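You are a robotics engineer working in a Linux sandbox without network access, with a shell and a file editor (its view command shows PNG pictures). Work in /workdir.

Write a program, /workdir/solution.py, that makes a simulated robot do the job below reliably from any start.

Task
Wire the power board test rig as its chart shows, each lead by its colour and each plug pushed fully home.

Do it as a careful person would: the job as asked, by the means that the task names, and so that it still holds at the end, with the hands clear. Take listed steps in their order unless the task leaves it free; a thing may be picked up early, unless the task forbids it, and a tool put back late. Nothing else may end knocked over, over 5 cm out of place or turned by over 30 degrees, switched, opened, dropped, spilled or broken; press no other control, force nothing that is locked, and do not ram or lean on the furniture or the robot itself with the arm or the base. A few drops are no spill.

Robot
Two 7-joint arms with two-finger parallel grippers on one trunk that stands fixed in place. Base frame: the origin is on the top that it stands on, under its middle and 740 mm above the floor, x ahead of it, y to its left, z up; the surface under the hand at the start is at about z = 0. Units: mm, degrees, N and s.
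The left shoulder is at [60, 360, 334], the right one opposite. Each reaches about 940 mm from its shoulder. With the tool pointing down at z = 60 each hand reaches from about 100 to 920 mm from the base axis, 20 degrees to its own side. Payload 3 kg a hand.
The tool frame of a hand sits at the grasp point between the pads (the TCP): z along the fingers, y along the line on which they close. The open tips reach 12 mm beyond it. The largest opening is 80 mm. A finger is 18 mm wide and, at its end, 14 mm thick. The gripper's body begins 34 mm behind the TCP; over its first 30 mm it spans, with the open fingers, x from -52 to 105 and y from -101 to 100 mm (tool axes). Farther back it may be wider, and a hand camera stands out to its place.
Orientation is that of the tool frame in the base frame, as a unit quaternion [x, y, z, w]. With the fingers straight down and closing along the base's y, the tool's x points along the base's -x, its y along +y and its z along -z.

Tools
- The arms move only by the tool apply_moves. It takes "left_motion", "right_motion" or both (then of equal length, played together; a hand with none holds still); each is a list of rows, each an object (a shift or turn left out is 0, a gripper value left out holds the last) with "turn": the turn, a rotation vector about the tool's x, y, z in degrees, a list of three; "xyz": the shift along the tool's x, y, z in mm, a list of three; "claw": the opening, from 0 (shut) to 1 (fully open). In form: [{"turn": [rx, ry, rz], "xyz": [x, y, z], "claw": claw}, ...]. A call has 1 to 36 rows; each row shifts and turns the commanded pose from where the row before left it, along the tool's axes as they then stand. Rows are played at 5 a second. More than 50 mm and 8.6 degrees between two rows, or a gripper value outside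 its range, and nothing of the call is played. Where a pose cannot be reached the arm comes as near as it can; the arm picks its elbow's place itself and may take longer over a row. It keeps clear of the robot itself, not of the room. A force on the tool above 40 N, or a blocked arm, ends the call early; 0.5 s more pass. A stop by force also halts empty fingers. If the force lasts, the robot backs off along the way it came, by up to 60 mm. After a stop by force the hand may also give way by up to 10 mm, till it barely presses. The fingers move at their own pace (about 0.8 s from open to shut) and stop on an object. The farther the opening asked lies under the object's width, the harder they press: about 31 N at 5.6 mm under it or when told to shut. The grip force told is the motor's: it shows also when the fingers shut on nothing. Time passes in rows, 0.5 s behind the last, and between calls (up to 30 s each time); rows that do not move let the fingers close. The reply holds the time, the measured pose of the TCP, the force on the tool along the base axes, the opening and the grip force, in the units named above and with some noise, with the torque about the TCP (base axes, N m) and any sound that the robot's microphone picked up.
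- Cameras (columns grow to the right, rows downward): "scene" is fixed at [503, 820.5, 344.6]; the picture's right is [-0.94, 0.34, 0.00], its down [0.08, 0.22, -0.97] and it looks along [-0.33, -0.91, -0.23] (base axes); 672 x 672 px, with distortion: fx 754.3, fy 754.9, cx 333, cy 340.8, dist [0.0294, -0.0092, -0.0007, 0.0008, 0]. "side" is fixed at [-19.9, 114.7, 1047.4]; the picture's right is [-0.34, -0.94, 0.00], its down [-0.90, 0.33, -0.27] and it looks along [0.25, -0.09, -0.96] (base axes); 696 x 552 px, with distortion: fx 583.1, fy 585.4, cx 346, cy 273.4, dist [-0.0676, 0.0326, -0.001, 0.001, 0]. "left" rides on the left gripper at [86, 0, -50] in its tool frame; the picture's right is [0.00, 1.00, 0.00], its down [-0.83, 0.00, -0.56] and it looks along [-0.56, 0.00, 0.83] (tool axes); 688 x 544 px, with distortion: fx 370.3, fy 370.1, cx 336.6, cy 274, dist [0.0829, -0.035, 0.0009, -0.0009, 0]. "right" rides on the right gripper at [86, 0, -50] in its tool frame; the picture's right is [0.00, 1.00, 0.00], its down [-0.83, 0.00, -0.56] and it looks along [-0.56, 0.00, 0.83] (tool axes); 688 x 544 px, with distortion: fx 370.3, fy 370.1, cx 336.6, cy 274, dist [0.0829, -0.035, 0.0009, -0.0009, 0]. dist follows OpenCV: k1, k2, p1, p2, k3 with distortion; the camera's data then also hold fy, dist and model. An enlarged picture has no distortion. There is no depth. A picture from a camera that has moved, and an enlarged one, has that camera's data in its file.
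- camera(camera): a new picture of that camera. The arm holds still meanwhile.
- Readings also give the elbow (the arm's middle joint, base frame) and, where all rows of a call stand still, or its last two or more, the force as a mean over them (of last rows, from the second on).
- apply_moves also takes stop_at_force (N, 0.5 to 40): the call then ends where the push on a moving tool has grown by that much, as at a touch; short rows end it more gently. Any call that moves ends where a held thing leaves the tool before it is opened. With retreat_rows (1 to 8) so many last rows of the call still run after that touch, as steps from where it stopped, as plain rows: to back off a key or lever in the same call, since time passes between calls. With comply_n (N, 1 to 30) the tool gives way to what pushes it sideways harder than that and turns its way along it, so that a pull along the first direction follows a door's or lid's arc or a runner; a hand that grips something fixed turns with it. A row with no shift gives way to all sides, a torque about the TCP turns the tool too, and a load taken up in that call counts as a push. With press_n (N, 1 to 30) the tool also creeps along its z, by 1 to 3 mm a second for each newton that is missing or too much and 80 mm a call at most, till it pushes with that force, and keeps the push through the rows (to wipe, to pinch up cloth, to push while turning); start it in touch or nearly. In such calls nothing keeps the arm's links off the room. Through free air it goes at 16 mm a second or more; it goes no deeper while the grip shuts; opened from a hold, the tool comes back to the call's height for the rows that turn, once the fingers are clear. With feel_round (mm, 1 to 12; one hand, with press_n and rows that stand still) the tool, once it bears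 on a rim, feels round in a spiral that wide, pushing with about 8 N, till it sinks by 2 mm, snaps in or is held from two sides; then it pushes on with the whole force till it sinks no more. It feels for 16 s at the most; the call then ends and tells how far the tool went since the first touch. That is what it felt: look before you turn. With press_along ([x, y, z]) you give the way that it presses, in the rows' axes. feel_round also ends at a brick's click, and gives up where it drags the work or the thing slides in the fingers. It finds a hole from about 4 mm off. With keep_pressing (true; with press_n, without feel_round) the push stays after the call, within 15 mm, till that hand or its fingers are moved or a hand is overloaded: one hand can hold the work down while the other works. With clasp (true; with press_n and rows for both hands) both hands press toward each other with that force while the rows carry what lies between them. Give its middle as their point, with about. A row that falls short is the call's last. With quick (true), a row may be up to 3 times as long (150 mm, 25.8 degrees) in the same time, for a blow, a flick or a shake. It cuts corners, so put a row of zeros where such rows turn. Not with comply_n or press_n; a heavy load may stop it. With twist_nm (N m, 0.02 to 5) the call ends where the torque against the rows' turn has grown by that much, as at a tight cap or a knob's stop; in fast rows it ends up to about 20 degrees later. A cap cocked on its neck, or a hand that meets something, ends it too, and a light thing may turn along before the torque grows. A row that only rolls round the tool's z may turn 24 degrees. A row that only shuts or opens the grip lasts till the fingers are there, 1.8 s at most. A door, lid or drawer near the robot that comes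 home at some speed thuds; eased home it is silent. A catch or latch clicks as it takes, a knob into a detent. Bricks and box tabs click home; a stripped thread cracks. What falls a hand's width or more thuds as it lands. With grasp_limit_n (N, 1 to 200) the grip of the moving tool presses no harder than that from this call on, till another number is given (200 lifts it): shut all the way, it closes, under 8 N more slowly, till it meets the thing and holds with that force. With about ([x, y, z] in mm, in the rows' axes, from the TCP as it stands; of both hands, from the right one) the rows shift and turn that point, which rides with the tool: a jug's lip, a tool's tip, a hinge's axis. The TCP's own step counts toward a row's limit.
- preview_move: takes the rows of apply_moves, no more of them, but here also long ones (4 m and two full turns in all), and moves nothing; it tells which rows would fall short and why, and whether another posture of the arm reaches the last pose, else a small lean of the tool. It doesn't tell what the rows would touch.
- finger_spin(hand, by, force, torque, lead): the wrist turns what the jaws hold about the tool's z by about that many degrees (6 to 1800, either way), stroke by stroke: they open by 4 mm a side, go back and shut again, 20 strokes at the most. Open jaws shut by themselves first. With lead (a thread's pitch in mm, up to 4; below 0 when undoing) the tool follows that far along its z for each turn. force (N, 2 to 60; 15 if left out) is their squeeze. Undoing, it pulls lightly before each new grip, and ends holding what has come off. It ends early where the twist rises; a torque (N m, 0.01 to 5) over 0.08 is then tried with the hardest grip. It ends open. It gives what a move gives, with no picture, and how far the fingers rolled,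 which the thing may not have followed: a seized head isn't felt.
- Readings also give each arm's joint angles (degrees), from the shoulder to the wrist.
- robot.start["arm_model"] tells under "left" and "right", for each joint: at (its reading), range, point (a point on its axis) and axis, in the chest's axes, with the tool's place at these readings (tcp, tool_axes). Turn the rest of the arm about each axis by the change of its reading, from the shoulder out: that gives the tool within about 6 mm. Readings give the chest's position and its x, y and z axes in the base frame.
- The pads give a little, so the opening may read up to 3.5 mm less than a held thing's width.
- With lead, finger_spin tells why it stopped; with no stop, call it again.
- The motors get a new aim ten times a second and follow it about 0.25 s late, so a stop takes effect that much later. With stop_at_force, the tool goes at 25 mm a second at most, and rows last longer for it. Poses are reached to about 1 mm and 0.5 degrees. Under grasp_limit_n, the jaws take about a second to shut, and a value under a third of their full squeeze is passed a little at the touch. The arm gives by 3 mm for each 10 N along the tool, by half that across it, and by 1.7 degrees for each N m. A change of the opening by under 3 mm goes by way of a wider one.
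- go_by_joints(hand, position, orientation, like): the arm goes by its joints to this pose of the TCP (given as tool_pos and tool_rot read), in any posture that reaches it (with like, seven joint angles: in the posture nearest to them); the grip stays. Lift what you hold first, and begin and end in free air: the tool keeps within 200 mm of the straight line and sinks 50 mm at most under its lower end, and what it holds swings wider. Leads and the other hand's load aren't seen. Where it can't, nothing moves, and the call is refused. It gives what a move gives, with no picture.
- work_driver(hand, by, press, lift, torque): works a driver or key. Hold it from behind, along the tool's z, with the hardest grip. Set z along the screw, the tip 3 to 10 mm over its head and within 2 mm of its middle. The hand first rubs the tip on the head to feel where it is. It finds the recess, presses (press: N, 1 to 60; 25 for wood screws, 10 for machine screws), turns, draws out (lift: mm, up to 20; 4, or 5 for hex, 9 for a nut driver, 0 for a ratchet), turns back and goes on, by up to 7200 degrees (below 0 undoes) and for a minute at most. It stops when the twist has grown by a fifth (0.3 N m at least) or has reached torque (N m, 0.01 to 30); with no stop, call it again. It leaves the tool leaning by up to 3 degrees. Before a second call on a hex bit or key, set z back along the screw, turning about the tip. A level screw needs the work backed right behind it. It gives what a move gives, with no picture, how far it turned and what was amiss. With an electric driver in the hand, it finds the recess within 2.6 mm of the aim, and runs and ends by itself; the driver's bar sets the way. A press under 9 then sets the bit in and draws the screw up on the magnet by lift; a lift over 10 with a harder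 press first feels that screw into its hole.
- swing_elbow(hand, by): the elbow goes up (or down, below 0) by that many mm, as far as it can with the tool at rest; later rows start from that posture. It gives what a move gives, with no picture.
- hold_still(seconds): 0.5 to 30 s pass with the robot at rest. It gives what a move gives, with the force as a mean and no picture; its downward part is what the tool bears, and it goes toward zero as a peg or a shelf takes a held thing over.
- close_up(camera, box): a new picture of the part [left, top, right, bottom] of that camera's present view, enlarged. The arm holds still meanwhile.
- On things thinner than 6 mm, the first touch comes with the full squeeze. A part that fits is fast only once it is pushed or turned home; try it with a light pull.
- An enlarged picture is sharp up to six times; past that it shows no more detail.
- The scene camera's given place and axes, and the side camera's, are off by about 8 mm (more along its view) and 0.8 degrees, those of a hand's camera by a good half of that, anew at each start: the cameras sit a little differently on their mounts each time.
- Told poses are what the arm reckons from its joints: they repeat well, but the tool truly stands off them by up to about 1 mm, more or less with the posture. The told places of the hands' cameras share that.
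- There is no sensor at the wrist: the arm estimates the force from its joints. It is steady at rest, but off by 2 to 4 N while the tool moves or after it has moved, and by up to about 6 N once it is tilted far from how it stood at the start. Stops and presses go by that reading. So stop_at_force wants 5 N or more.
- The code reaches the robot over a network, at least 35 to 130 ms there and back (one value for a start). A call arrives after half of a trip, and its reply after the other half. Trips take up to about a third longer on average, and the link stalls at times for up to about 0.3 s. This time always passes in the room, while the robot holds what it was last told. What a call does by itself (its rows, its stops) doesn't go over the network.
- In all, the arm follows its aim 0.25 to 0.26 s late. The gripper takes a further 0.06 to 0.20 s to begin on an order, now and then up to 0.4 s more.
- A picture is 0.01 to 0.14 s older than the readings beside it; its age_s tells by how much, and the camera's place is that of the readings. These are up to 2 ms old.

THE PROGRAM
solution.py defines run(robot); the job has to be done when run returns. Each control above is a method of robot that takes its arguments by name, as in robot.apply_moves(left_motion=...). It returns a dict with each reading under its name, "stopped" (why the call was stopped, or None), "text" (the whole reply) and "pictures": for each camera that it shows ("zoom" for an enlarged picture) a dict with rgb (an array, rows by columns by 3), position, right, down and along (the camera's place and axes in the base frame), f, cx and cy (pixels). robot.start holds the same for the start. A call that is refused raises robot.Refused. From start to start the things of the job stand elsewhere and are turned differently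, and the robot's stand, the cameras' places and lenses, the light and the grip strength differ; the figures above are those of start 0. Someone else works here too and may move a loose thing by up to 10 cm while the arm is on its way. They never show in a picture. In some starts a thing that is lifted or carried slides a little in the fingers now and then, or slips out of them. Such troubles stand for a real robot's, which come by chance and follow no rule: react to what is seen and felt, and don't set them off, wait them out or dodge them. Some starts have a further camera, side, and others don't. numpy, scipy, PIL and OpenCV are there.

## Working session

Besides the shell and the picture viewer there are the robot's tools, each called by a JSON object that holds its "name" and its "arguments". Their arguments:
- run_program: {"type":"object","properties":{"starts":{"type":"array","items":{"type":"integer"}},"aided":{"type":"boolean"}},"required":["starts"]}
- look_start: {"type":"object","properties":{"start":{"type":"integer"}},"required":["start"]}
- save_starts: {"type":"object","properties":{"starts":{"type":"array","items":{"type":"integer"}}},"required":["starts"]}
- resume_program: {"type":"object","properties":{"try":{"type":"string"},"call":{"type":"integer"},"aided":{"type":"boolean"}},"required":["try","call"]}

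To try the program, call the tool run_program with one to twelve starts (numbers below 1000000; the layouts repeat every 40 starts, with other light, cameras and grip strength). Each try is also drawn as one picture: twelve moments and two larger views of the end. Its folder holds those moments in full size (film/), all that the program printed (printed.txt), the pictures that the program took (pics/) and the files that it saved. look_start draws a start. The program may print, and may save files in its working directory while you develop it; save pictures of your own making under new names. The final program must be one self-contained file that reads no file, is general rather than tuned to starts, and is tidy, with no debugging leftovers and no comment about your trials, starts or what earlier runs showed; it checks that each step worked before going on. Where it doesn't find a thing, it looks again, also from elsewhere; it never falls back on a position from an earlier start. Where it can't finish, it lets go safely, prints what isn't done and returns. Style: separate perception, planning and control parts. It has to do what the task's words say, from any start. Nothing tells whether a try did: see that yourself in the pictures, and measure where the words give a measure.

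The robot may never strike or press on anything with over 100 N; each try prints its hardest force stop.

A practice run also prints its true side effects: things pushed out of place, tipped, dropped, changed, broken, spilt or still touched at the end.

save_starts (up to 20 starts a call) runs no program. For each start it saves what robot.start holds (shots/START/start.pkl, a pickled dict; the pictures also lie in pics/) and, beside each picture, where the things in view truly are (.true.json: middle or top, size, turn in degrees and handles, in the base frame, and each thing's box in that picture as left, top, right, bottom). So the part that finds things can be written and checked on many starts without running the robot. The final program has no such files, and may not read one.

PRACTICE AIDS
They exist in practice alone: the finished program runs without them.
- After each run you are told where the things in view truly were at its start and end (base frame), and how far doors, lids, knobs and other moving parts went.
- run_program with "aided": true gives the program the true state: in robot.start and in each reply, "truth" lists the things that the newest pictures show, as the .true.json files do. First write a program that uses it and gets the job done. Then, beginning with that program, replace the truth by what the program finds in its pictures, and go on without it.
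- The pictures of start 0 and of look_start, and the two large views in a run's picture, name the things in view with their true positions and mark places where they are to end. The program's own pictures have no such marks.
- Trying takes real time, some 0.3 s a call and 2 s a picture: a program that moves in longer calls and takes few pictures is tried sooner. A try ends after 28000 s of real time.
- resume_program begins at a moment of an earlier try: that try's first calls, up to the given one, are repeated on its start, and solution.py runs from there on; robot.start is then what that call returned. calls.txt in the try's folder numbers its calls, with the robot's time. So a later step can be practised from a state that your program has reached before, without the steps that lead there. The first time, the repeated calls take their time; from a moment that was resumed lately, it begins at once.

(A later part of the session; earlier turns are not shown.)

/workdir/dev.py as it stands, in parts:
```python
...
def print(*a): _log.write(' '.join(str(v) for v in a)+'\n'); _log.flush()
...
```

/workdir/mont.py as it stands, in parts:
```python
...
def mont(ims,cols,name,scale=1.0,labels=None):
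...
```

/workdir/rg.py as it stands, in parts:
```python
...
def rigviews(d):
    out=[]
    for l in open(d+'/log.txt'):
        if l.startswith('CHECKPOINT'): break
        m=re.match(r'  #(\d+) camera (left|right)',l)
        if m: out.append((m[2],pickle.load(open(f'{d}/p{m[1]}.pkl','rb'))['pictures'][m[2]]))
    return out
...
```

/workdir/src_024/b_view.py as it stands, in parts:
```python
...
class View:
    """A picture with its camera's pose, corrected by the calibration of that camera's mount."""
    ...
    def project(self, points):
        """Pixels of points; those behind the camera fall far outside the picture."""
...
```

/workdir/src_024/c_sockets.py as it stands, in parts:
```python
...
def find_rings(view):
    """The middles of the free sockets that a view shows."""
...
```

```bash
cd /workdir && cat src/g_arm.py src/h_routes.py
```

```text
# ======================================================================================
# Planning
# ======================================================================================

# ---- The arms and the room -----------------------------------------------------------

# Spheres (x, y, z, radius) in the tool frame that cover the wrist, the hand and its camera.
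WRIST_SPHERES = [(0, 0, -242, 52), (0, 0, -197, 50), (0, 0, -160, 46), (0, 0, -125, 46), (0, 62, -122, 30)]
HAND_SPHERES = ([(0, y, -78, 30) for y in (-75, -38, 0, 38, 75)]
                + [(x, y, -43, 9) for x in (-12, 12) for y in np.linspace(-93, 93, 11)]
                + [(-47, y, z, 6) for y in (-11, 11) for z in (-50, -76)]
                + [(89, 0, -66, 19), (58, 0, -80, 10)])
FINGER_SPHERES = [(x, side * y, z, 3) for x in (-6, 6) for side in (-1, 1) for y, z in ((19, 2), (29, -27))]
TOOL_SPHERES = np.array(WRIST_SPHERES + HAND_SPHERES + FINGER_SPHERES, float)
UPPER_ARM, FOREARM, WRIST = slice(0, 5), slice(7, 11), slice(13, 20)    # indices into Arm.spheres
HAND = slice(-len(HAND_SPHERES + FINGER_SPHERES), None)
BASE_BERTH = 27.0                               # the robot keeps each arm this much farther from the other's base


class Arm:
    """Kinematics of one arm. Postures q come in arrays with one row of joint angles each."""

    def __init__(self, name, start):
        model, chest, chest_axes = start["arm_model"][name], start["chest position"], np.array(start["chest axes"])
        self.name = name
        self.limits = np.array(model["range"], float)
        self.reference = np.array(model["at"], float)
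        self.points = np.array(model["point"]) @ chest_axes + chest
        self.axes = unit(np.array(model["axis"]) @ chest_axes)
        self.tcp = np.array(model["tcp"]) @ chest_axes + chest
        self.tool = Rotation.from_matrix((np.array(model["tool_axes"]) @ chest_axes).T).as_matrix()
        self.skew = np.array([np.cross(np.eye(3), axis) for axis in self.axes])

    def frames(self, q):
        """The tool's place and axes, and each joint's point and axis."""
        angle = np.radians(np.atleast_2d(q) - self.reference)[..., None, None]
        joints = np.eye(3) + np.sin(angle) * self.skew + (1 - np.cos(angle)) * (self.skew @ self.skew)
        turned = np.broadcast_to(np.eye(3), (len(angle), 3, 3))
        shift = np.zeros((len(angle), 3))
        points, axes = [], []
        for j in range(7):
            points.append(turned @ self.points[j] + shift)
            axes.append(turned @ self.axes[j])
            turned = turned @ joints[:, j]
            shift = points[-1] - turned @ self.points[j]
        return turned @ self.tcp + shift, turned @ self.tool, np.stack(points, 1), np.stack(axes, 1)

    def solve(self, q, position, axes=None, steps=4):
        """Moves the joints as little as possible to a tool pose, as the robot's own control does.

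        Without axes only the place is held. Also returns what is left of the error, in mm.
        """
        lever = 300.0
        q = np.array(np.atleast_2d(q), float)
        for _ in range(steps):
            at, tool, points, joint_axes = self.frames(q)
            error = (position - at) / lever
            jacobian = np.cross(joint_axes, at[:, None] - points) / lever
            if axes is not None:
                twist = Rotation.from_matrix(axes @ tool.transpose(0, 2, 1)).as_rotvec()
                error = np.concatenate([error, twist], 1)
                jacobian = np.concatenate([jacobian, joint_axes], 2)
            normal = jacobian.transpose(0, 2, 1) @ jacobian + 1e-4 * np.eye(error.shape[1])
            change = (jacobian @ np.linalg.solve(normal, error[..., None]))[..., 0]
            change *= np.minimum(1, 0.5 / np.maximum(np.abs(change).max(1, keepdims=True), 1e-9))
            q = np.clip(q + np.degrees(change), *self.limits.T)
        return q, np.linalg.norm(error, axis=1) * lever

    def postures(self, position, axes, tries=120):
        """A spread of the ordinary postures that reach a tool pose: none with the shoulder turned over."""
        seeds = np.random.default_rng(0).uniform((-90, -30, -90, 100, -150, -10, -190), (90, 60, 90, 165, 150, 110, 100),
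                                                 (tries, 7))
        q, error = self.solve(seeds, position, axes, steps=22)
        q = q[(error < 0.5) & np.all(np.abs(q[:, :3]) < (125, 75, 125), 1)]
        return q[np.unique(np.round(q / 14), axis=0, return_index=True)[1]]

    def joint_margin(self, q):
        return np.minimum(q - self.limits[:, 0], self.limits[:, 1] - q).min(-1)

    def base_distance(self, points):
        foot = self.points[0] * (1, 1, 0)
        return reduce(np.minimum, [segment_distance(points, foot, self.points[0]) - 66,
                                   segment_distance(points, foot - 95 * X_AXIS + 50 * UP, foot) - 74,
                                   box_distance(points, foot - (160, 97, 50), foot + (40, 97, 30))])

    def spheres(self, q):
        at, tool, points, axes = self.frames(q)
        shoulder, elbow, wrist = points[:, 1], points[:, 3], points[:, 5]
        forearm = axes[:, 4] * np.sign(np.sum(axes[:, 4] * (wrist - elbow), 1))[:, None]
        links = [(shoulder + k * axes[:, 1], 62) for k in (-60, 60)]
        links += [(shoulder + k * (points[:, 2] - shoulder), 62) for k in (0.35, 0.6, 0.85)]
        links += [(elbow + k * axes[:, 3], 58) for k in (-50, 50)]
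        links += [(wrist - k * forearm, 60) for k in (370, 300, 230)]
        links += [(wrist - k * forearm + side * axes[:, 5], 38) for k, side in ((170, 60), (115, 78), (65, 85))]
        links += [(wrist + 65 * axes[:, 5], 55), (wrist, 55)]
        centres = np.concatenate([np.stack([centre for centre, _ in links], 1),
                                  at[:, None] + TOOL_SPHERES[:, :3] @ tool.transpose(0, 2, 1)], 1)
        return centres, np.concatenate([[radius for _, radius in links], TOOL_SPHERES[:, 3]])


def box_distance(points, low, high):
    x, y, z = (np.maximum(low[k] - points[..., k], points[..., k] - high[k]) for k in range(3))
    outside = np.sqrt(np.maximum(x, 0) ** 2 + np.maximum(y, 0) ** 2 + np.maximum(z, 0) ** 2)
    return outside + np.minimum(np.maximum(np.maximum(x, y), z), 0)


def segment_distance(points, start, end):
    offset, span = points - np.asarray(start, float), np.subtract(end, start, dtype=float)
    along = np.clip(offset @ span / (span @ span), 0, 1)
    return np.sqrt((offset - along[..., None] * span) ** 2 @ np.ones(3))


def trunk_distance(points):
    """The distance to the robot's trunk, with its bracket and its camera post."""
    return reduce(np.minimum, [segment_distance(points, (0, 0, -50), (0, 0, 20)) - 62,
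                               box_distance(points, (-106, -28, 60), (88, 28, 117)),
                               segment_distance(points, (-9, 0, 107), (-200, 0, 1020)) - 25])


def sphere_gaps(centres, radii, other_centres, other_radii):
    """For each sphere, the gap to the nearest of the others."""
    square = (np.sum(centres ** 2, -1)[..., None] + np.sum(other_centres ** 2, -1)[..., None, :]
              - 2 * centres @ np.swapaxes(other_centres, -1, -2))
    return (np.sqrt(np.maximum(square, 0)) - other_radii).min(-1) - radii


class Room:
    """What the arms must keep clear of. The rig's parts are placed from its sockets."""

    def __init__(self, arms):
        self.arms = arms
        self.resting = {}                       # each arm's posture while the other one works
        self.plugged = []                       # the sockets that hold a plug
        self.row_x, self.left_y, self.right_y = 300.0, 400.0, -230.0    # a wide berth till the rig is seen

    def place_rig(self, sockets):
        self.row_x, self.left_y, self.right_y = sockets[:, 0].mean(), sockets[:, 1].max() + 33, sockets[:, 1].min() - 31

    @property
    def front_x(self):
        return self.row_x - 19

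    def case_distance(self, points):
        return box_distance(points, (self.front_x, self.right_y, -99), (self.row_x + 108, self.left_y, PANEL_Z))

    def furniture_distance(self, points, in_transit):
        x, z = points[..., 0] - self.row_x, points[..., 2]
        displays = np.maximum(
            box_distance(points, (self.row_x + 55, self.right_y, 0), (self.row_x + 108, self.left_y, 100)),
            (55 - x) * 0.84 + (z - PANEL_Z) * 0.54)
        chart = np.maximum((122 - x) * 0.955 + z * 0.296, z - 275)
        gaps = [z, self.case_distance(points), displays, chart, 320 - x, points[..., 1] - (self.right_y - 290)]
        for socket in self.plugged:
            gaps.append(segment_distance(points, socket, socket + 34 * UP) - PLUG_RADIUS)
        if in_transit:
            gaps.append(z - ARCH_TOP)
        return reduce(np.minimum, gaps)

    def robot_distance(self, points, berth=0.0):
        bases = [arm.base_distance(points) - berth for arm in self.arms.values()]
        return reduce(np.minimum, bases, trunk_distance(points))

    def solid_distance(self, points):
        """The distance to the fixed things that can hide a part of the table."""
        return np.minimum(self.case_distance(points), self.robot_distance(points))

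    def robot_gaps(self, arm, centres, radii):
        """Each sphere's gap to the trunk, to both arms' bases, to the other arm and to its own arm."""
        other = self.arms[other_hand(arm.name)]
        other_centres, other_radii = other.spheres(self.resting[other.name])
        gaps = reduce(np.minimum, [trunk_distance(centres) - radii, other.base_distance(centres) - radii - BASE_BERTH,
                                   sphere_gaps(centres, radii, other_centres[0], other_radii) - 10])
        gaps[:, FOREARM.start:] = np.minimum(gaps, arm.base_distance(centres) - radii)[:, FOREARM.start:]
        for part, own in ((slice(WRIST.start, None), UPPER_ARM), (HAND, slice(FOREARM.start, WRIST.start))):
            gaps[:, part] = np.minimum(gaps[:, part], sphere_gaps(centres[:, part], radii[part],
                                                                  centres[:, own], radii[own]))
        return gaps

    def furniture_safety(self, centres, radii, in_transit):
        wanted = np.full(len(radii), 30.0)
        wanted[HAND] = 20.0 if in_transit else 6.0
        return ((self.furniture_distance(centres, in_transit) - radii) / wanted).min(1)

    def safety(self, arm, q, in_transit=False):
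        """1 where a posture has ample room in every respect, down to 0 at a touch or a joint's limit."""
        q = np.atleast_2d(q)
        centres, radii = arm.spheres(q)
        body = self.robot_gaps(arm, centres, radii).min(1)
        inside = -box_distance(centres[:, -1], (-100, -600, -100), (700, 600, 650))
        return np.min([self.furniture_safety(centres, radii, in_transit), (body - 6) / 24, inside / 30,
                       arm.joint_margin(q) / 10, np.ones(len(q))], 0)

    def tool_safety(self, keys):
        """The same for the tool alone at an array of keys, whichever arm is to take them."""
        flat = np.reshape(keys, (-1, 5))
        centres, radii = flat[:, None, :3] + TOOL_SPHERES[:, :3] @ attitude(flat).transpose(0, 2, 1), TOOL_SPHERES[:, 3]
        body = (self.robot_distance(centres, BASE_BERTH) - radii).min(1)
        return np.minimum(self.furniture_safety(centres, radii, False), (body - 6) / 24).reshape(np.shape(keys)[:-1])


# ---- Routes --------------------------------------------------------------------------
# A tool pose is written as a key: x, y, z, heading, lean. The heading is the compass direction
# of the hand's camera side. With a lean over 0 that side is low and the fingers point away from it.

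SAFE = 0.35                                     # the least safety that a route may have
HOVER_Z = ARCH_TOP + 35


def key_at(position, heading, lean):
    x, y, z = np.moveaxis(np.asarray(position, float), -1, 0)
    return np.stack(np.broadcast_arrays(x, y, z, heading, lean), -1)


def shifted(key, shift):
    return key + np.concatenate([shift, np.zeros(np.shape(shift)[:-1] + (2,))], -1)


def hover(key):
    """The key straight above, clear of all cables. The hand comes and goes that way, so that it hooks none."""
    return shifted(key, np.multiply.outer(HOVER_Z - key[..., 2], UP))


def attitude(key):
    key = np.asarray(key, float)
    return Rotation.from_euler("ZY", key[..., 3:], degrees=True).as_matrix() @ axes_from(-UP, X_AXIS)


def trace(route, length=30.0, angle=7.5):
    """Splits a route (keys along the first axis, possibly in batches) into short steps."""
    steps = []
    for start, end in zip(route[:-1], route[1:]):
        change = end - start
        count = max(np.linalg.norm(change[..., :3], axis=-1).max(initial=0) / length,
                    np.linalg.norm(change[..., 3:], axis=-1).max(initial=0) / angle)
        count = max(1, int(np.ceil(count)))
        steps += [start + change * k / count for k in range(1, count + 1)]
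    return steps


def rehearse(room, arm, q, route, length=35.0):
    """Plays routes from the postures q, one of each per row. Gives the least safety met, and the last postures."""
    q = np.array(np.atleast_2d(q), float)
    route = [np.broadcast_to(key, (len(q), 5)) for key in route]
    least = np.ones(len(q))
    for key in trace(route, length, length / 4):
        alive = np.flatnonzero(least > 0)
        if not len(alive):
            break
        moved, error = arm.solve(q[alive], key[alive, :3], attitude(key[alive]), steps=3)
        swing = np.abs(moved - q[alive]).max(1)
        least[alive] = np.min([least[alive], room.safety(arm, moved), (45 - swing) / 15, 2 - error], 0)
        q[alive] = moved
    return least, q


def roomy_steps(room, arm, start, change):
    """The steps of a change of key that an arm has room for from where it is, with its fingers clear of the ground."""
    def headroom(key):
        return key[2] - (25 if key[0] < room.front_x - 28 else PANEL_Z + 27)

    steps, q = [start], room.resting[arm.name]
    needed = min(SAFE, room.safety(arm, q)[0] - 0.05)
    for key in trace([start, start + change], 5.0, 4.0):
        safety, q = rehearse(room, arm, q, [steps[-1], key])
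        if safety[0] < needed or headroom(key) < min(0, headroom(start) - 0.1):
            break
        steps.append(key)
    return steps[1:]


def safe_postures(room, arm, key, in_transit=True):
    """Postures at a key, with their safety; those that are like the arm's present one come first."""
    present = room.resting[arm.name]
    nearest, error = arm.solve(present, key[:3], attitude(key), steps=20)
    q = np.concatenate([nearest[error < 0.5], arm.postures(key[:3], attitude(key))])
    if not len(q):
        return q, np.zeros(0)
    safety = room.safety(arm, q, in_transit)
    order = np.argsort(np.abs(q - present).sum(1) / 600 - safety)
    order = order[safety[order] > SAFE]
    return q[order], safety[order]


def find_way(room, arm, goal):
    """Postures through which the empty hand can go from where it is to the goal, or None."""
    start = room.resting[arm.name]
    needed = min(0.8, room.safety(arm, goal, True)[0] - 0.1)
    lacks = {aloft: max(0.0, needed + 0.1 - room.safety(arm, start, aloft)[0]) for aloft in (True, False)}

    def clear(a, b):
        """A start that lacks room is put up with, but less and less as the arm leaves it."""
        q = np.linspace(a, b, 2 + int(np.abs(b - a).max() / 4))
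        grace = np.clip(1.2 - np.abs(q - start).max(1) / 40, 0, 1)
        return all(np.all(room.safety(arm, q, aloft) >= needed - grace * lack)
                   for aloft, lack in lacks.items() if aloft or lacks[True] > 0)

    if clear(start, goal):
        return [goal]
    random = np.random.default_rng(0)
    trees = ([(start, None)], [(goal, None)])
    for attempt in range(1500):
        grown, other = trees[attempt % 2], trees[1 - attempt % 2]
        aim = start + (goal - start) * random.random(7) + random.normal(0, 15 + attempt / 25, 7)
        parent = min(grown, key=lambda node: np.sum((node[0] - aim) ** 2))
        aim = parent[0] + (aim - parent[0]) * min(1, 60 / np.abs(aim - parent[0]).max())
        if not clear(parent[0], aim):
            continue
        grown.append((aim, parent))
        mate = min(other, key=lambda node: np.sum((node[0] - aim) ** 2))
        if clear(aim, mate[0]):
            way = branch(grown[-1])[::-1] + branch(mate)
            return shortened(way if attempt % 2 == 0 else way[::-1], clear)[1:]
    return None


def branch(node):
    return [node[0]] + (branch(node[1]) if node[1] else [])


def shortened(way, clear):
    for far in range(len(way) - 1, 0, -1):
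        if far == 1 or clear(way[0], way[far]):
            return [way[0]] + shortened(way[far:], clear)
    return way


def viewpoint(target, heading, lean, distance):
    """The key from which the hand's camera looks at a target."""
    axes = attitude(key_at(target, heading, lean))
    return key_at(target - axes @ (CAMERA_AT + distance * CAMERA_AXES[:, 2]), heading, lean)
```

```bash
cd /workdir && cat src/i_plans.py src/j_shifts.py; cat rg.py cl.py load.py lg.sh
```

```text
# ---- Plugging in ---------------------------------------------------------------------
# The hand takes a lying plug from above, with its camera over the cable. It sets the pin against the
# front of an instrument and rolls the plug upright between the loosened pads; then it pushes it home.

GRASP_BACK = 22.5                               # from the barrel's front to the middle of the pads
WALL_HEADING, WALL_LEAN = 180.0, -10.0          # the tool's attitude at the instrument's front
LAST_SLANT = 2.0                                # how far from upright the front can bring a plug
LIFT = 50.0 * UP
GRASP_LEANS = (0, 10, -10)


@dataclass
class Tether:
    """Where a plug's cable runs to, how far from there the hand may take the plug, and how the cable curls."""
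    anchor: np.ndarray
    reach: float = np.inf
    curl: float = 0.0

    def allows(self, route):
        distances = np.linalg.norm(np.array(route)[..., :3] - self.anchor, axis=-1)
        return distances.max(0) <= np.maximum(self.reach, distances[0] + 5)

    def winding(self, route):
        """How far the cable, which leaves on the camera's side, is wound round the fingers at each step."""
        steps = np.array([route[0], *trace(route)])
        winding = np.unwrap(bearing(self.anchor - steps[..., :3]), period=360, axis=0) - steps[..., 3]
        return np.abs(winding - winding[0] + self.curl)


@dataclass
class Plan:
    hand: str
    posture: np.ndarray                         # at the first key of the approach
    approach: list
    onward: list                                # the keys that follow the grasp
    merit: float

    @property
    def grasp(self):
        return self.approach[-1]


def grasp_key(point, heading, lean, depth):
    """The key at which the ends of the pads lie round a point and reach by depth under it."""
    slope = np.radians(lean)
    back = (12 * np.cos(slope) + 9 * np.abs(np.sin(slope)) - depth) / np.cos(slope)
    return key_at(point + (back * np.sin(slope))[..., None] * compass(heading)
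                  + (back * np.cos(slope))[..., None] * UP, heading, lean)


def plug_grasp(plug, lean):
    point = plug.point(GRASP_BACK)
    return grasp_key(point, bearing(-plug.direction), lean, np.minimum(point[..., 2] - 1.2, 9.0))


def approach_keys(room, grasp):
    """A lookout on the roomier side, the key above the grasp, a lookout on the way down, and the grasp."""
    sides = shifted(hover(grasp), 80 * compass(grasp[3] + np.array([90, -90])))
    roomier = np.argmax(room.tool_safety(sides).clip(max=2) - np.linalg.norm(sides[:, :2] - (300, 0), axis=1) / 1000)
    return [sides[roomier], hover(grasp), shifted(grasp, 85 * UP), grasp]


def arrivals_for(room, arm, route):
    """Postures from which an arm can play a route, the safest first; with their safety and where they end."""
    arrivals, _ = safe_postures(room, arm, route[0])
    safety, ends = rehearse(room, arm, arrivals, route)
    order = np.argsort(-np.minimum(safety, 0.8), kind="stable")[:np.sum(safety > SAFE)]
    return arrivals[order], np.minimum(safety[order], 0.8), ends[order]


def hinge_of(held):
    """The point that a held plug (given in the tool frame) turns about, and its pin's reach from there.

    It is the hindmost point of the barrel that the pads touch.
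    """
    back = min(BARREL_LENGTH - 3, (held.front[0] - 9) / held.direction[0])
    return held.point(back), back + PIN_LENGTH


def pivot_keys(held, wall, heading, count):
    """Keys that bring a held plug upright with its pin on a wall (a point of it), and the plug as then held.

    The pin has to meet the wall pointing a little downward.
    """
    hinge, reach = hinge_of(held)
    dip = np.degrees(np.arcsin(held.direction[2]))
    leans = np.linspace(WALL_LEAN + min(dip, 0), WALL_LEAN, count)
    slants = np.radians(np.linspace(90 + leans[0] - dip, LAST_SLANT, count))
    keys = []
    for lean, slant, height in zip(leans, slants, np.linspace(22, 33, count)):
        axes = attitude(key_at(wall, heading, lean))
        direction = np.array([np.sin(slant), 0, -np.cos(slant)])
        tip = np.array([wall[0] - PIN_RADIUS, wall[1], height])
        keys.append(key_at(tip - (reach - PIN_RADIUS) * direction - axes @ hinge, heading, lean))
    return keys, Plug(hinge + (reach - PIN_LENGTH) * direction @ axes, direction @ axes)


def seated_key(held, socket, heading):
    """The tool's key with the held plug upright and home in the socket."""
    key = key_at(socket, heading, np.degrees(np.arctan2(held.direction[0], held.direction[2])))
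    return shifted(key, -attitude(key) @ held.front)


def socket_route(start, seated):
    """From the end of the pivot to just over the socket, clear of the plugs in the row."""
    over = shifted(seated, (PIN_LENGTH + 8) * UP)
    raised = np.array([start[0] - 6, start[1], over[2], *start[3:]])
    if abs(over[1] - start[1]) < 15:
        return [raised, over]
    return [shifted(raised, -35 * X_AXIS), shifted(over, -60 * X_AXIS), over]


def standing_grasp(socket, heading):
    return key_at(socket + 28 * UP, heading, -6)


def revisit_keys(socket):
    """Down in front of a plug that stands in its socket, and on till it is between the fingers."""
    grasp = standing_grasp(socket, WALL_HEADING)
    before = shifted(grasp, -30 * X_AXIS)
    return [hover(before), before, grasp]


def carry_routes(start, end, count):
    """Routes from start to end: straight ones first, then random ones that swing wide and turn either way."""
    random = np.random.default_rng(1)
    wide = (np.arange(count) >= count // 6)[:, None]
    turn_by = wrapped(end[3] - start[3])
    ends = np.tile(end, (count, 1))
    ends[:, 3] = start[3] + turn_by - 360 * np.sign(turn_by) * (abs(turn_by) > 100) * (random.random(count) < 0.5)
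    route = [np.tile(start, (count, 1))]
    for share in (0.3, 0.7):
        key = start + (ends - start) * np.clip(share + wide * random.uniform(-0.6, 0.6, (count, 5)), 0, 1)
        key[:, :3] += wide * random.uniform((-40, -30, 0), (70, 30, 50), (count, 3))
        key[:, 0] = np.minimum(key[:, 0], end[0] - 25)
        route.append(key)
    return [*route, ends]


def best_carry(room, arm, postures, start, onward, tether, count=90):
    """The best route from start to the first of the onward keys, from which the rest of them can be played too.

    Gives the index of the posture that it begins with, the route and its merit; or None.
    """
    route = carry_routes(start, onward[0], count)
    length = np.linalg.norm(np.diff(np.array(route)[..., :3], axis=0), axis=-1).sum(0)
    winding = tether.winding(route)
    merit = -length / 2000 - np.maximum(winding.max(0) - 140, 0) / 200
    chosen = np.flatnonzero(tether.allows(route) & (winding[-1] < 190))
    if not len(chosen):
        return None
    index = np.arange(len(chosen)) % len(postures)
    route = [key[chosen] for key in route]
    safety, _ = rehearse(room, arm, postures[index], route + [route[-1] + key - onward[0] for key in onward[1:]])
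    merit = np.where(safety > SAFE, np.minimum(safety, 0.8) + merit[chosen], -np.inf)
    best = np.argmax(merit)
    return (index[best], [key[best] for key in route], merit[best]) if safety[best] > SAFE else None


def plugging_keys(held, socket):
    """The keys from above the wall to the socket and out again, in outline."""
    pivot, upright = pivot_keys(held, socket - WALL_TO_SOCKET * X_AXIS, WALL_HEADING, 3)
    seated = seated_key(upright, socket, WALL_HEADING)
    before = shifted(pivot[0], -14 * X_AXIS)
    return [shifted(before, 35 * UP), before, *pivot, *socket_route(pivot[-1], seated), seated, hover(seated)]


def plan_plugging(room, plug, socket, tether, arms):
    """The best plan to take a lying plug to a socket by way of the wall, or None."""
    plans = []
    for lean in GRASP_LEANS:
        grasp = plug_grasp(plug, lean)
        if room.tool_safety(grasp) < SAFE:
            continue
        approach, lifted = approach_keys(room, grasp), shifted(grasp, LIFT)
        onward = plugging_keys(plug.in_frame(grasp[:3], attitude(grasp)), socket)
        for arm in arms:
            arrivals, safety, ends = arrivals_for(room, arm, [*approach, lifted])
            carry = len(ends) and best_carry(room, arm, ends[safety > safety[0] - 0.2][:7], lifted, onward, tether)
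            if carry:
                index, route, merit = carry
                plans.append(Plan(arm.name, arrivals[index], approach, route, merit + safety[index] - 0.8))
        if any(plan.merit > 0.45 for plan in plans):
            break
    return max(plans, key=lambda plan: plan.merit, default=None)


def plan_unplugging(room, socket, other_socket, arms):
    """A plan to pull out a plug and lay it down far from its lead's other socket, which stretches the lead; or None."""
    approach = revisit_keys(socket)
    pulled = shifted(approach[-1], 40 * UP)
    for y in sorted(np.linspace(-270, 270, 7), key=lambda y: -abs(y - other_socket[1])):
        down = key_at([room.front_x - 110, y, 50], *pulled[3:])
        onward = [pulled, shifted(pulled, -80 * X_AXIS), shifted(down, 40 * UP), down]
        for arm in arms:
            arrivals = arrivals_for(room, arm, [*approach, *onward, hover(down)])[0]
            if len(arrivals):
                return Plan(arm.name, arrivals[0], approach, onward, 0.0)
    return None


# ---- Bringing a plug out into the open -----------------------------------------------
# A plug that lies too near an instrument, a plugged socket or the robot is first moved: the hand
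# drags it by its cable, or rakes it away from the instruments with shut fingers.

@dataclass
class Stroke:
    """A way to move a plug, with a choice of level shifts for the hand and the merit of each."""
    kind: str                                   # "drag" or "rake"
    hold: Rod
    grasp: np.ndarray
    shifts: np.ndarray
    merits: np.ndarray


def drag_shifts(shift):
    return [20 * UP, shift + 20 * UP, shift + 6 * UP]


def stroke_keys(kind, grasp, shift):
    return [shifted(grasp, step) for step in (drag_shifts(shift) if kind == "drag" else [shift])]


def towed(plug, leash, path):
    """Where a plug comes to lie when a point of its cable, leash mm away, is led along a path."""
    place, direction = plug.point(BARREL_LENGTH / 2), plug.direction
    for point in path:
        offset = (place - point) * (1, 1, 0)
        pulled = np.maximum(np.linalg.norm(offset, axis=-1, keepdims=True) - leash, 0)
        place, direction = place - pulled * unit(offset), unit(direction + pulled / 15 * unit(offset))
    return Plug(place + BARREL_LENGTH / 2 * direction, direction)


def comfort(room, plug):
    """How surely plugs that lie about so can be taken: 1 at best, 0 or less where they can't."""
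    errors = np.array([(0, 0, 0, 0, 0), (8, 15, 0, 15, 0), (8, -15, 0, -15, 0), (-12, 15, 0, -15, 0), (-12, -15, 0, 15, 0)])
    roomy = np.clip(room.tool_safety(plug_grasp(plug, 0.0)[..., None, :] + errors) / 0.8, 0, 1).mean(-1)
    cramped = 1.5 * np.maximum(160 - plug.front[..., 0], 0) + np.maximum(np.abs(plug.front[..., 1]) - 280, 0)
    return roomy - cramped / 200


def outlook(room, survey, colour, plug):
    """How well it would be for plugs to lie so."""
    return comfort(room, plug) - 0.3 * survey.hindrance(colour, plug.point(GRASP_BACK), bearing(plug.direction)).clip(max=1)


def rod_grasp(rod, heading, lean):
    return grasp_key(rod.middle, heading, lean, min(rod.middle[2], 10.0))


def drags(room, survey, colour, plug, holds, tether):
    """The ways to drag a plug by one of some holds."""
    shifts = (np.array([30, 55, 80, 110, 145])[:, None, None] * compass(np.arange(0, 360, 20))).reshape(-1, 3)
    side, skew, lean = (values.ravel() for values in np.meshgrid((0, 180), (0, -35, 35), (0.0, 15, -15, -30, -45)))
    for hold in holds:
        leash = np.linalg.norm(hold.middle - plug.point(BARREL_LENGTH / 2))
        ends = hold.middle + shifts
        moved = towed(plug, leash, [hold.middle + share * shifts for share in np.linspace(0, 1, 7)])
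        if leash < 45:
            moved = Plug(plug.front + shifts, np.broadcast_to(plug.direction, shifts.shape))
        merits = (outlook(room, survey, colour, moved) - survey.hindrance(colour, hold.middle, hold.heading)
                  - (leash + np.linalg.norm(shifts, axis=1)) / 700)
        allowed = ((ends[:, 0] < room.front_x - 35) & (ends[:, 1] < max(hold.middle[1], room.left_y))
                   & tether.allows(np.broadcast_arrays(plug.front, moved.front)))
        best = np.argsort(-merits)
        best = best[allowed[best]][:12]
        grasps = rod_grasp(hold, hold.heading + side + skew, lean)
        safety = np.where((skew == 0) | (hold.middle[0] < room.front_x - 60), room.tool_safety(grasps), 0)
        awkward = 0.3 * np.maximum(0.8 - safety, 0) + np.abs(lean) / 300 + np.abs(skew) / 200
        for k in np.flatnonzero(safety > SAFE) if len(best) else []:
            yield Stroke("drag", hold, grasps[k], shifts[best], merits[best] - awkward[k])


def rake_key(room, barrel, lean):
    """The key at which shut fingers come down between a barrel and the instruments, or on it if the gap is too small."""
    behind = barrel.middle[0] + barrel.radius + 12 + 15 * abs(compass(barrel.heading)[0])
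    return grasp_key(np.array([min(behind, room.front_x - 11.5), barrel.middle[1], 1.2]), 180.0, lean, 0.0)


def rakes(room, survey, colour, plug):
    """The ways to rake a plug that lies along the instruments away from them. What it meets is swept along."""
    if abs(plug.direction[0]) > 0.8 or plug.front[0] < room.front_x - 120:
        return
    barrel = barrel_of(plug)
    shifts = -np.arange(15.0, 125, 10)[:, None] * X_AXIS
    moved = Plug(plug.front + shifts, np.broadcast_to(np.sign(plug.direction[1]) * Y_AXIS, shifts.shape))
    swept = np.maximum.accumulate(survey.hindrance(colour, moved.point(GRASP_BACK), bearing(moved.direction)))
    merits = comfort(room, moved) - swept.clip(max=1) * (0.4 + 0.5 * max(comfort(room, plug), 0)) + shifts[:, 0] / 400
    for lean in (0.0, 10.0, 20.0):
        grasp = rake_key(room, barrel, lean)
        slack = (barrel.middle[0] + PLUG_RADIUS + 9 - grasp[0]) * X_AXIS
        if room.tool_safety(grasp) > SAFE:
            yield Stroke("rake", barrel, grasp, shifts + slack,
                         merits - 0.3 * survey.hindrance(colour, grasp[:3], 180.0) - lean / 300)


def plan_stroke(room, stroke, arms):
    """The best plan for a stroke, or None."""
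    approach, plans = approach_keys(room, stroke.grasp), []
    for arm in arms:
        arrivals, safety, ends = arrivals_for(room, arm, approach)
        if len(arrivals):
            start, shift = np.indices((min(len(arrivals), 4), len(stroke.shifts))).reshape(2, -1)
            onward = stroke_keys(stroke.kind, stroke.grasp, stroke.shifts[shift])
            safety = np.minimum(safety[start], rehearse(room, arm, ends[start], [stroke.grasp, *onward, hover(onward[-1])])[0])
            merits = np.where(safety > SAFE, stroke.merits[shift] + 0.3 * (safety - 0.8), -np.inf)
            best = np.argmax(merits)
            if safety[best] > SAFE:
                onward = stroke_keys(stroke.kind, stroke.grasp, stroke.shifts[shift[best]])
                plans.append(Plan(arm.name, arrivals[start[best]], approach, onward, merits[best]))
    return max(plans, key=lambda plan: plan.merit, default=None)
from load import *
import re
def rigviews(d):
    out=[]
    for l in open(d+'/log.txt'):
        if l.startswith('CHECKPOINT'): break
        m=re.match(r'  #(\d+) camera (left|right)',l)
        if m: out.append((m[2],pickle.load(open(f'{d}/p{m[1]}.pkl','rb'))['pictures'][m[2]]))
    return out
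if __name__=='__main__':
  for d in sorted(glob.glob('runs/02[234]_*')):
    V=rigviews(d); s=d[5:]+' '+' '.join(str(len(find_rings(View(p)))) for h,p in V)
    C={}
    for h in HANDS:
        W=[View(p) for g,p in V if g==h]; W=W[-4:] if h=='left' else W[:-1]
        if len(W)>=4: C[h]=calibrate(W)
    if all(C.values()) and len(C)==2:
        a,b=C['left'][1],C['right'][1]; s+='  diff %s  spacing err %.2f %.2f'%(np.abs(a-b).max(0).round(1),*[np.ptp(c[:,1]-SY) for c in (a,b)])
    else: s+=' '+str({h:(c and round(np.ptp(c[1][:,1]-SY),2)) for h,c in C.items()})
    print(s)
from load import *
import re
from mont import mont
def cases(pat):
    for d in sorted(glob.glob(pat)):
        for n in sorted(int(re.findall(r'c(\d+)\.pkl',f)[0]) for f in glob.glob(f'{d}/c*.pkl')):
            vs,s=pickle.load(open(f'{d}/c{n}.pkl','rb')); v=View.__new__(View); vars(v).update(vs)
            T=pickle.load(open(f'{d}/p{n-1}.pkl','rb')).get('truth',[])
            T=[t for t in T if 'banana' in t['name'] and np.linalg.norm(np.array(t['centre'])[:2]-s[:2])<6]
            yield d[5:],n,v,s,(T[0]['centre'][2] if T else None),(T[0]['name'].split()[0] if T else None)
if __name__=='__main__':
    C=list(cases('runs/02[34]_*')); print(len(C),Counter(c[4] for c in C))
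    sel=[c for c in C if c[4] and c[4]>=51]
    sel+= [c for c in C if c[4]==49 and c[0]=='024_start1'][:5]+[c for c in C if c[4]==50][:18-len(sel)-5]
    ims=[]
    for d,n,v,s,z,c in sel:
        u=v.project(s+10*UP).astype(int); ims.append(np.pad(v.image,((200,200),(200,200),(0,0)))[u[1]+50:u[1]+350,u[0]+90:u[0]+310].astype(np.uint8)[::-1,::-1].copy())
    mont(ims,6,'v/a.png',labels=[f'{c[0][9:]} {c[1]} z{c[4]}' for c in sel])
import glob,pickle,time,sys
for f in sorted(glob.glob('/workdir/src/[a-z]_*.py')): exec(compile(open(f).read(),f,'exec'))
np.set_printoptions(precision=2, suppress=True, linewidth=190)
def load_arms(s=0):
    st=pickle.load(open(f'/workdir/shots/{s}/start.pkl','rb'))
    return {h:Arm(h,st) for h in HANDS}
SY=np.array([232.3,188.2,110,65.8,-5.3,-43.4,-81.4,-119.5,-190.5,-234.6])
def mksock(x,dy): return np.c_[np.full(10,x),SY+dy,np.full(10,42.3)]
def why(room,arm,q,in_transit=False):
    q=np.atleast_2d(q); c,r=arm.spheres(q); wanted=np.full(len(r),30.0); wanted[HAND]=20 if in_transit else 6
    nm=['up']*5+['elb']*2+['fore']*6+['wr']*7+['body']*27+['box']*4+['cam']*2+['fing']*8
    T={}
    f=((room.furniture_distance(c,in_transit)-r)/wanted)[0]; T['furn:'+nm[f.argmin()]]=f.min()
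    g=((trunk_distance(c)-r)[0]-6)/24; T['trunk:'+nm[g.argmin()]]=g.min()
    for o in room.arms.values():
        g=((o.base_distance(c)-r)[0]-6)/24
        if o is arm: g[:FOREARM.start]=9
        T[('own' if o is arm else 'other')+'base:'+nm[g.argmin()]]=g.min()
        if o is not arm:
            oc,orr=o.spheres(room.resting[o.name]); g=(sphere_gaps(c,r,oc[0],orr)[0]-16)/24; T['otherarm:'+nm[g.argmin()]]=g.min()
    T['self']=(room.robot_gaps(arm,c,r).min()-6)/24+1e-6
    m=np.minimum(q-arm.limits[:,0],arm.limits[:,1]-q)[0]/10; T['j%d'%(m.argmin()+1)]=m.min()
    k=min(T,key=T.get); return '%s %.2f'%(k,T[k])
def why_key(room,arm,key,in_transit=False):
    q=arm.postures(key[:3],attitude(key))
    if not len(q): return 'noIK'
    return why(room,arm,q[room.safety(arm,q,in_transit).argmax()],in_transit)
def parked_room():
    arms=load_arms(); room=Room(arms)
    for h in HANDS:
        k=key_at([490,330*HANDS[h],540],180,0); room.resting[h]=arms[h].solve(arms[h].reference,k[:3],attitude(k),steps=20)[0][0]
    return room
def walk(room,arm,q,route):
    q=np.atleast_2d(q)
    for n,(a,b) in enumerate(zip(route[:-1],route[1:])):
        for key in trace([a,b],35,9):
            q,e=arm.solve(q,key[:3],attitude(key),steps=3)
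            if room.safety(arm,q)[0]<SAFE or e[0]>1.6: return f'leg {n}/{len(route)-1} key {key.round()} q {q[0].round()} {why(room,arm,q)} e {e[0]:.1f}'
    return 'ok'
#!/bin/bash
grep -v '^  #' /workdir/runs/$1/log.txt | grep -v '^\(red\|blue\|green\|yellow\|black\) urg' | sed 's/np.float[0-9]*//g; s/array//g; s/  */ /g; s/\.\([] ,]\)/\1/g; s/stopped in row.*//; s/Rod(middle=//g; s/heading=//g; s/radius=//g; s/\(\.[0-9][0-9]\)[0-9]*/\1/g' | cut -c1-${2:-170}
```

```bash
cd /workdir && cat > t10.py <<'E'
from rg import *
from mont import mont
ims=[]
for d in ['024_start5','024_start19','024_start4','024_start27']:
    V=rigviews('runs/'+d)
    for h,p in V[:2]:
        v=View(p); im=v.image.astype(np.uint8).copy()
        R=find_rings(v)
        for r in R: cv2.circle(im,tuple(v.project(r).astype(int)),14,(255,0,255),1)
        c=v.project(np.array([355,0,42.])).astype(int)
        ims.append(cv2.resize(im[max(c[1]-70,0):c[1]+70,60:640],None,fx=1.4,fy=1.4))
mont(ims,2,'v/a.png')
E
python3 t10.py; cat mont.py; ls shots | wc -l; ls runs | tail -50 | tr '\n' ' '
```

```text
import pickle,sys,numpy as np,cv2
def mont(ims,cols,name,scale=1.0,labels=None):
    h=max(i.shape[0] for i in ims);w=max(i.shape[1] for i in ims)
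    rows=(len(ims)+cols-1)//cols
    M=np.zeros((rows*h,cols*w,3),np.uint8)
    for k,i in enumerate(ims):
        i=i.copy()
        if labels: cv2.putText(i,str(labels[k]),(5,25),0,0.9,(255,0,255),2)
        M[k//cols*h:k//cols*h+i.shape[0],k%cols*w:k%cols*w+i.shape[1]]=i
    if scale!=1: M=cv2.resize(M,None,fx=scale,fy=scale,interpolation=cv2.INTER_AREA)
    cv2.imwrite(name,M[...,::-1])
if __name__=='__main__':
    D=[pickle.load(open(f'shots/{s}/start.pkl','rb')) for s in range(30)]
    for s,d in enumerate(D):
        print(s,list(d['pictures']),d['left_tool_pos'],d['right_tool_pos'],d['left_tool_rot'],d['chest position'],d['pictures']['scene']['position'],d['pictures']['scene']['rgb'].shape,d['pictures']['left']['rgb'].shape,d['pictures']['left']['f'], d['pictures'].get('side',{}).get('position'))
    for j in range(0,30,6):
        mont([d['pictures']['side']['rgb'] for d in D[j:j+6]],3,f'v/side{j}.png',labels=range(j,j+6))
        mont([d['pictures']['scene']['rgb'] for d in D[j:j+6]],3,f'v/scene{j}.png',labels=range(j,j+6))
30
013_start4 013_start5 013_start9 014_start0 015_start2 016_start1 016_start10 016_start11 016_start15 016_start22 016_start3 016_start5 016_start9 017_start6 018_start6 019_start9 020_start6 021_start6 022_start6 023_start0 023_start1 023_start10 023_start12 023_start2 023_start3 023_start4 023_start5 023_start7 023_start8 024_start1 024_start10 024_start11 024_start15 024_start19 024_start2 024_start20 024_start27 024_start4 024_start5 025_start20 026_start10 027_start11 028_start2 029_start4 030_start11 031_start11 032_start2 033_start11 034_start10 035_start20 
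```

View /workdir/v/a.png

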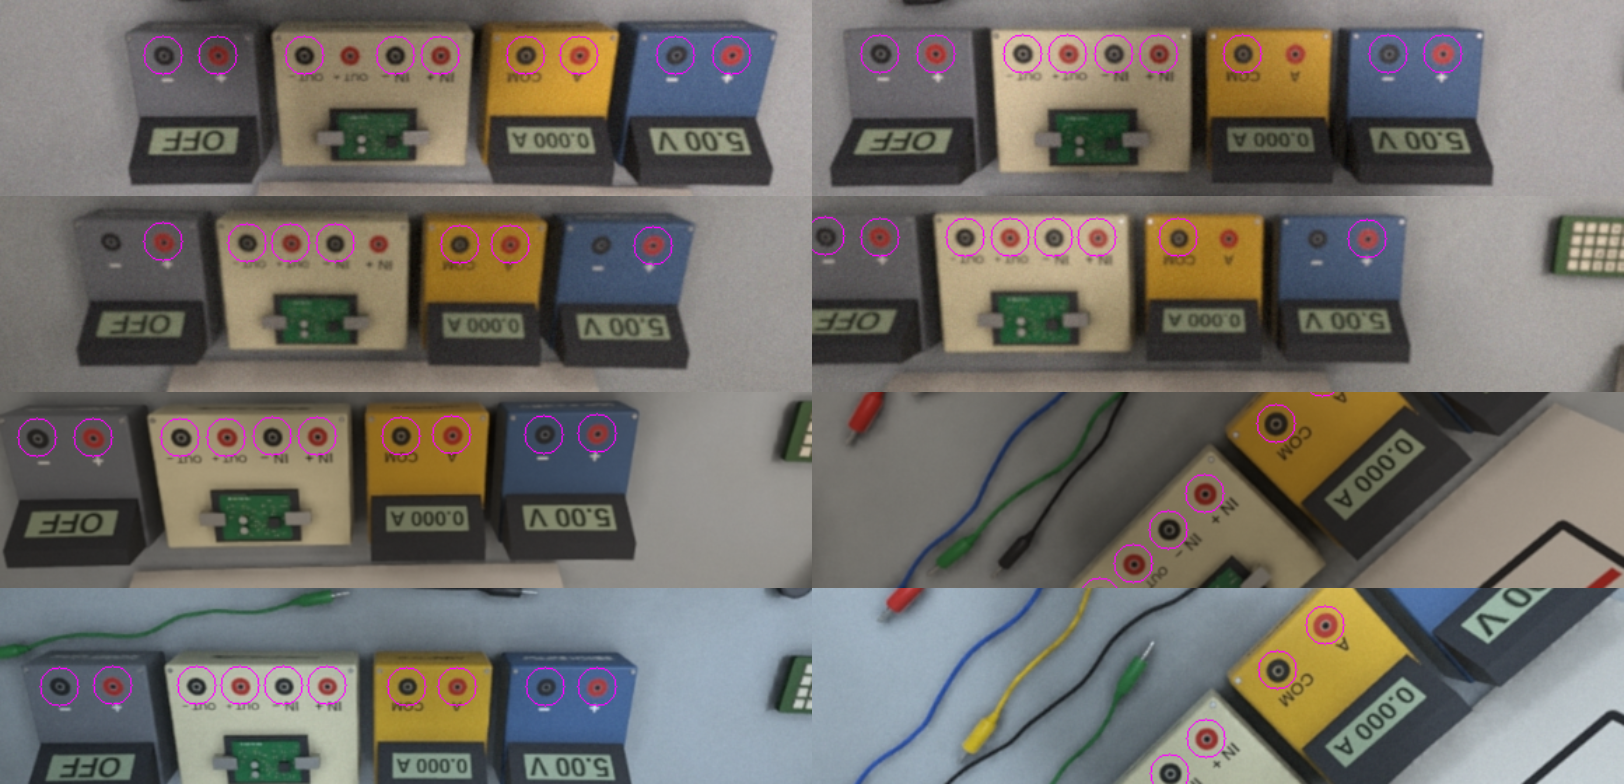

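```bash
cd /workdir && python3 - <<'E'
import pickle,glob,re
import numpy as np
for d in ['024_start5','024_start19','024_start4','024_start27','023_start0']:
    f=sorted(glob.glob(f'runs/{d}/p*.pkl'),key=lambda s:int(re.findall(r'p(\d+)\.pkl',s)[0]))[0]
    T=pickle.load(open(f,'rb'))['truth']
    print(d)
    for t in T:
        if 'banana' not in t['name'] and d=='024_start5': print('  ',{k:v for k,v in t.items() if k!='box'})
        elif 'banana' not in t['name']: print('  ',t['name'],t.get('centre'),t.get('yaw'),end=';')
    print()
E
```

```text
024_start5
   {'name': 'red test lead', 'centre': [140.0, 48.0, 2.0], 'corners': [[135.0, -74.0, 6.0], [135.0, -74.0, 6.0], [146.0, 171.0, 6.0], [146.0, 171.0, 6.0]], 'top_z': 6.0}
   {'name': 'yellow test lead', 'centre': [190.0, 186.0, 2.0], 'corners': [[191.0, 309.0, 6.0], [189.0, 63.0, 6.0], [189.0, 63.0, 6.0], [191.0, 309.0, 6.0]], 'top_z': 6.0}
   {'name': 'black test lead', 'centre': [246.0, 33.0, 2.0], 'corners': [[232.0, 210.0, 6.0], [261.0, -145.0, 6.0], [261.0, -145.0, 6.0], [232.0, 210.0, 6.0]], 'top_z': 6.0}
   {'name': 'blue test lead', 'centre': [175.0, -123.0, 2.0], 'corners': [[163.0, -1.0, 6.0], [188.0, -246.0, 6.0], [188.0, -246.0, 6.0], [163.0, -1.0, 6.0]], 'top_z': 6.0}
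   {'name': 'green test lead', 'centre': [207.0, 11.0, 2.0], 'corners': [[194.0, -111.0, 6.0], [194.0, -111.0, 6.0], [221.0, 133.0, 6.0], [221.0, 133.0, 6.0]], 'top_z': 6.0}
   {'name': 'wiring chart', 'centre': [548.0, 84.0, 133.0], 'size': [420.0, 193.0, 265.0], 'yaw': -91.0, 'tilt': 0, 'foot_top_z': [0.0, 265.0]}

024_start19
   red test lead [73.0, -4.0, 2.0] None;   yellow test lead [206.0, 67.0, 2.0] None;   black test lead [255.0, -10.0, 2.0] None;   blue test lead [169.0, -179.0, 2.0] None;   green test lead [177.0, -25.0, 2.0] None;   wiring chart [541.0, 0.0, 133.0] -90.0;
024_start4
   red test lead [69.0, -50.0, 2.0] None;   yellow test lead [133.0, 13.0, 2.0] None;   black test lead [211.0, -8.0, 3.0] None;   blue test lead [184.0, -166.0, 2.0] None;   green test lead [216.0, -92.0, 2.0] None;   wiring chart [551.0, -36.0, 133.0] -90.0;
024_start27
   red test lead [138.0, 3.0, 2.0] None;   yellow test lead [222.0, -43.0, 2.0] None;   black test lead [261.0, -96.0, 2.0] None;   blue test lead [194.0, -180.0, 2.0] None;   green test lead [313.0, -208.0, 2.0] None;
023_start0
   red test lead [198.0, 75.0, 4.0] None;   yellow test lead [198.0, 51.0, 2.0] None;   black test lead [277.0, 34.0, 3.0] None;   blue test lead [222.0, -181.0, 2.0] None;   green test lead [254.0, -99.0, 2.0] None;
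```

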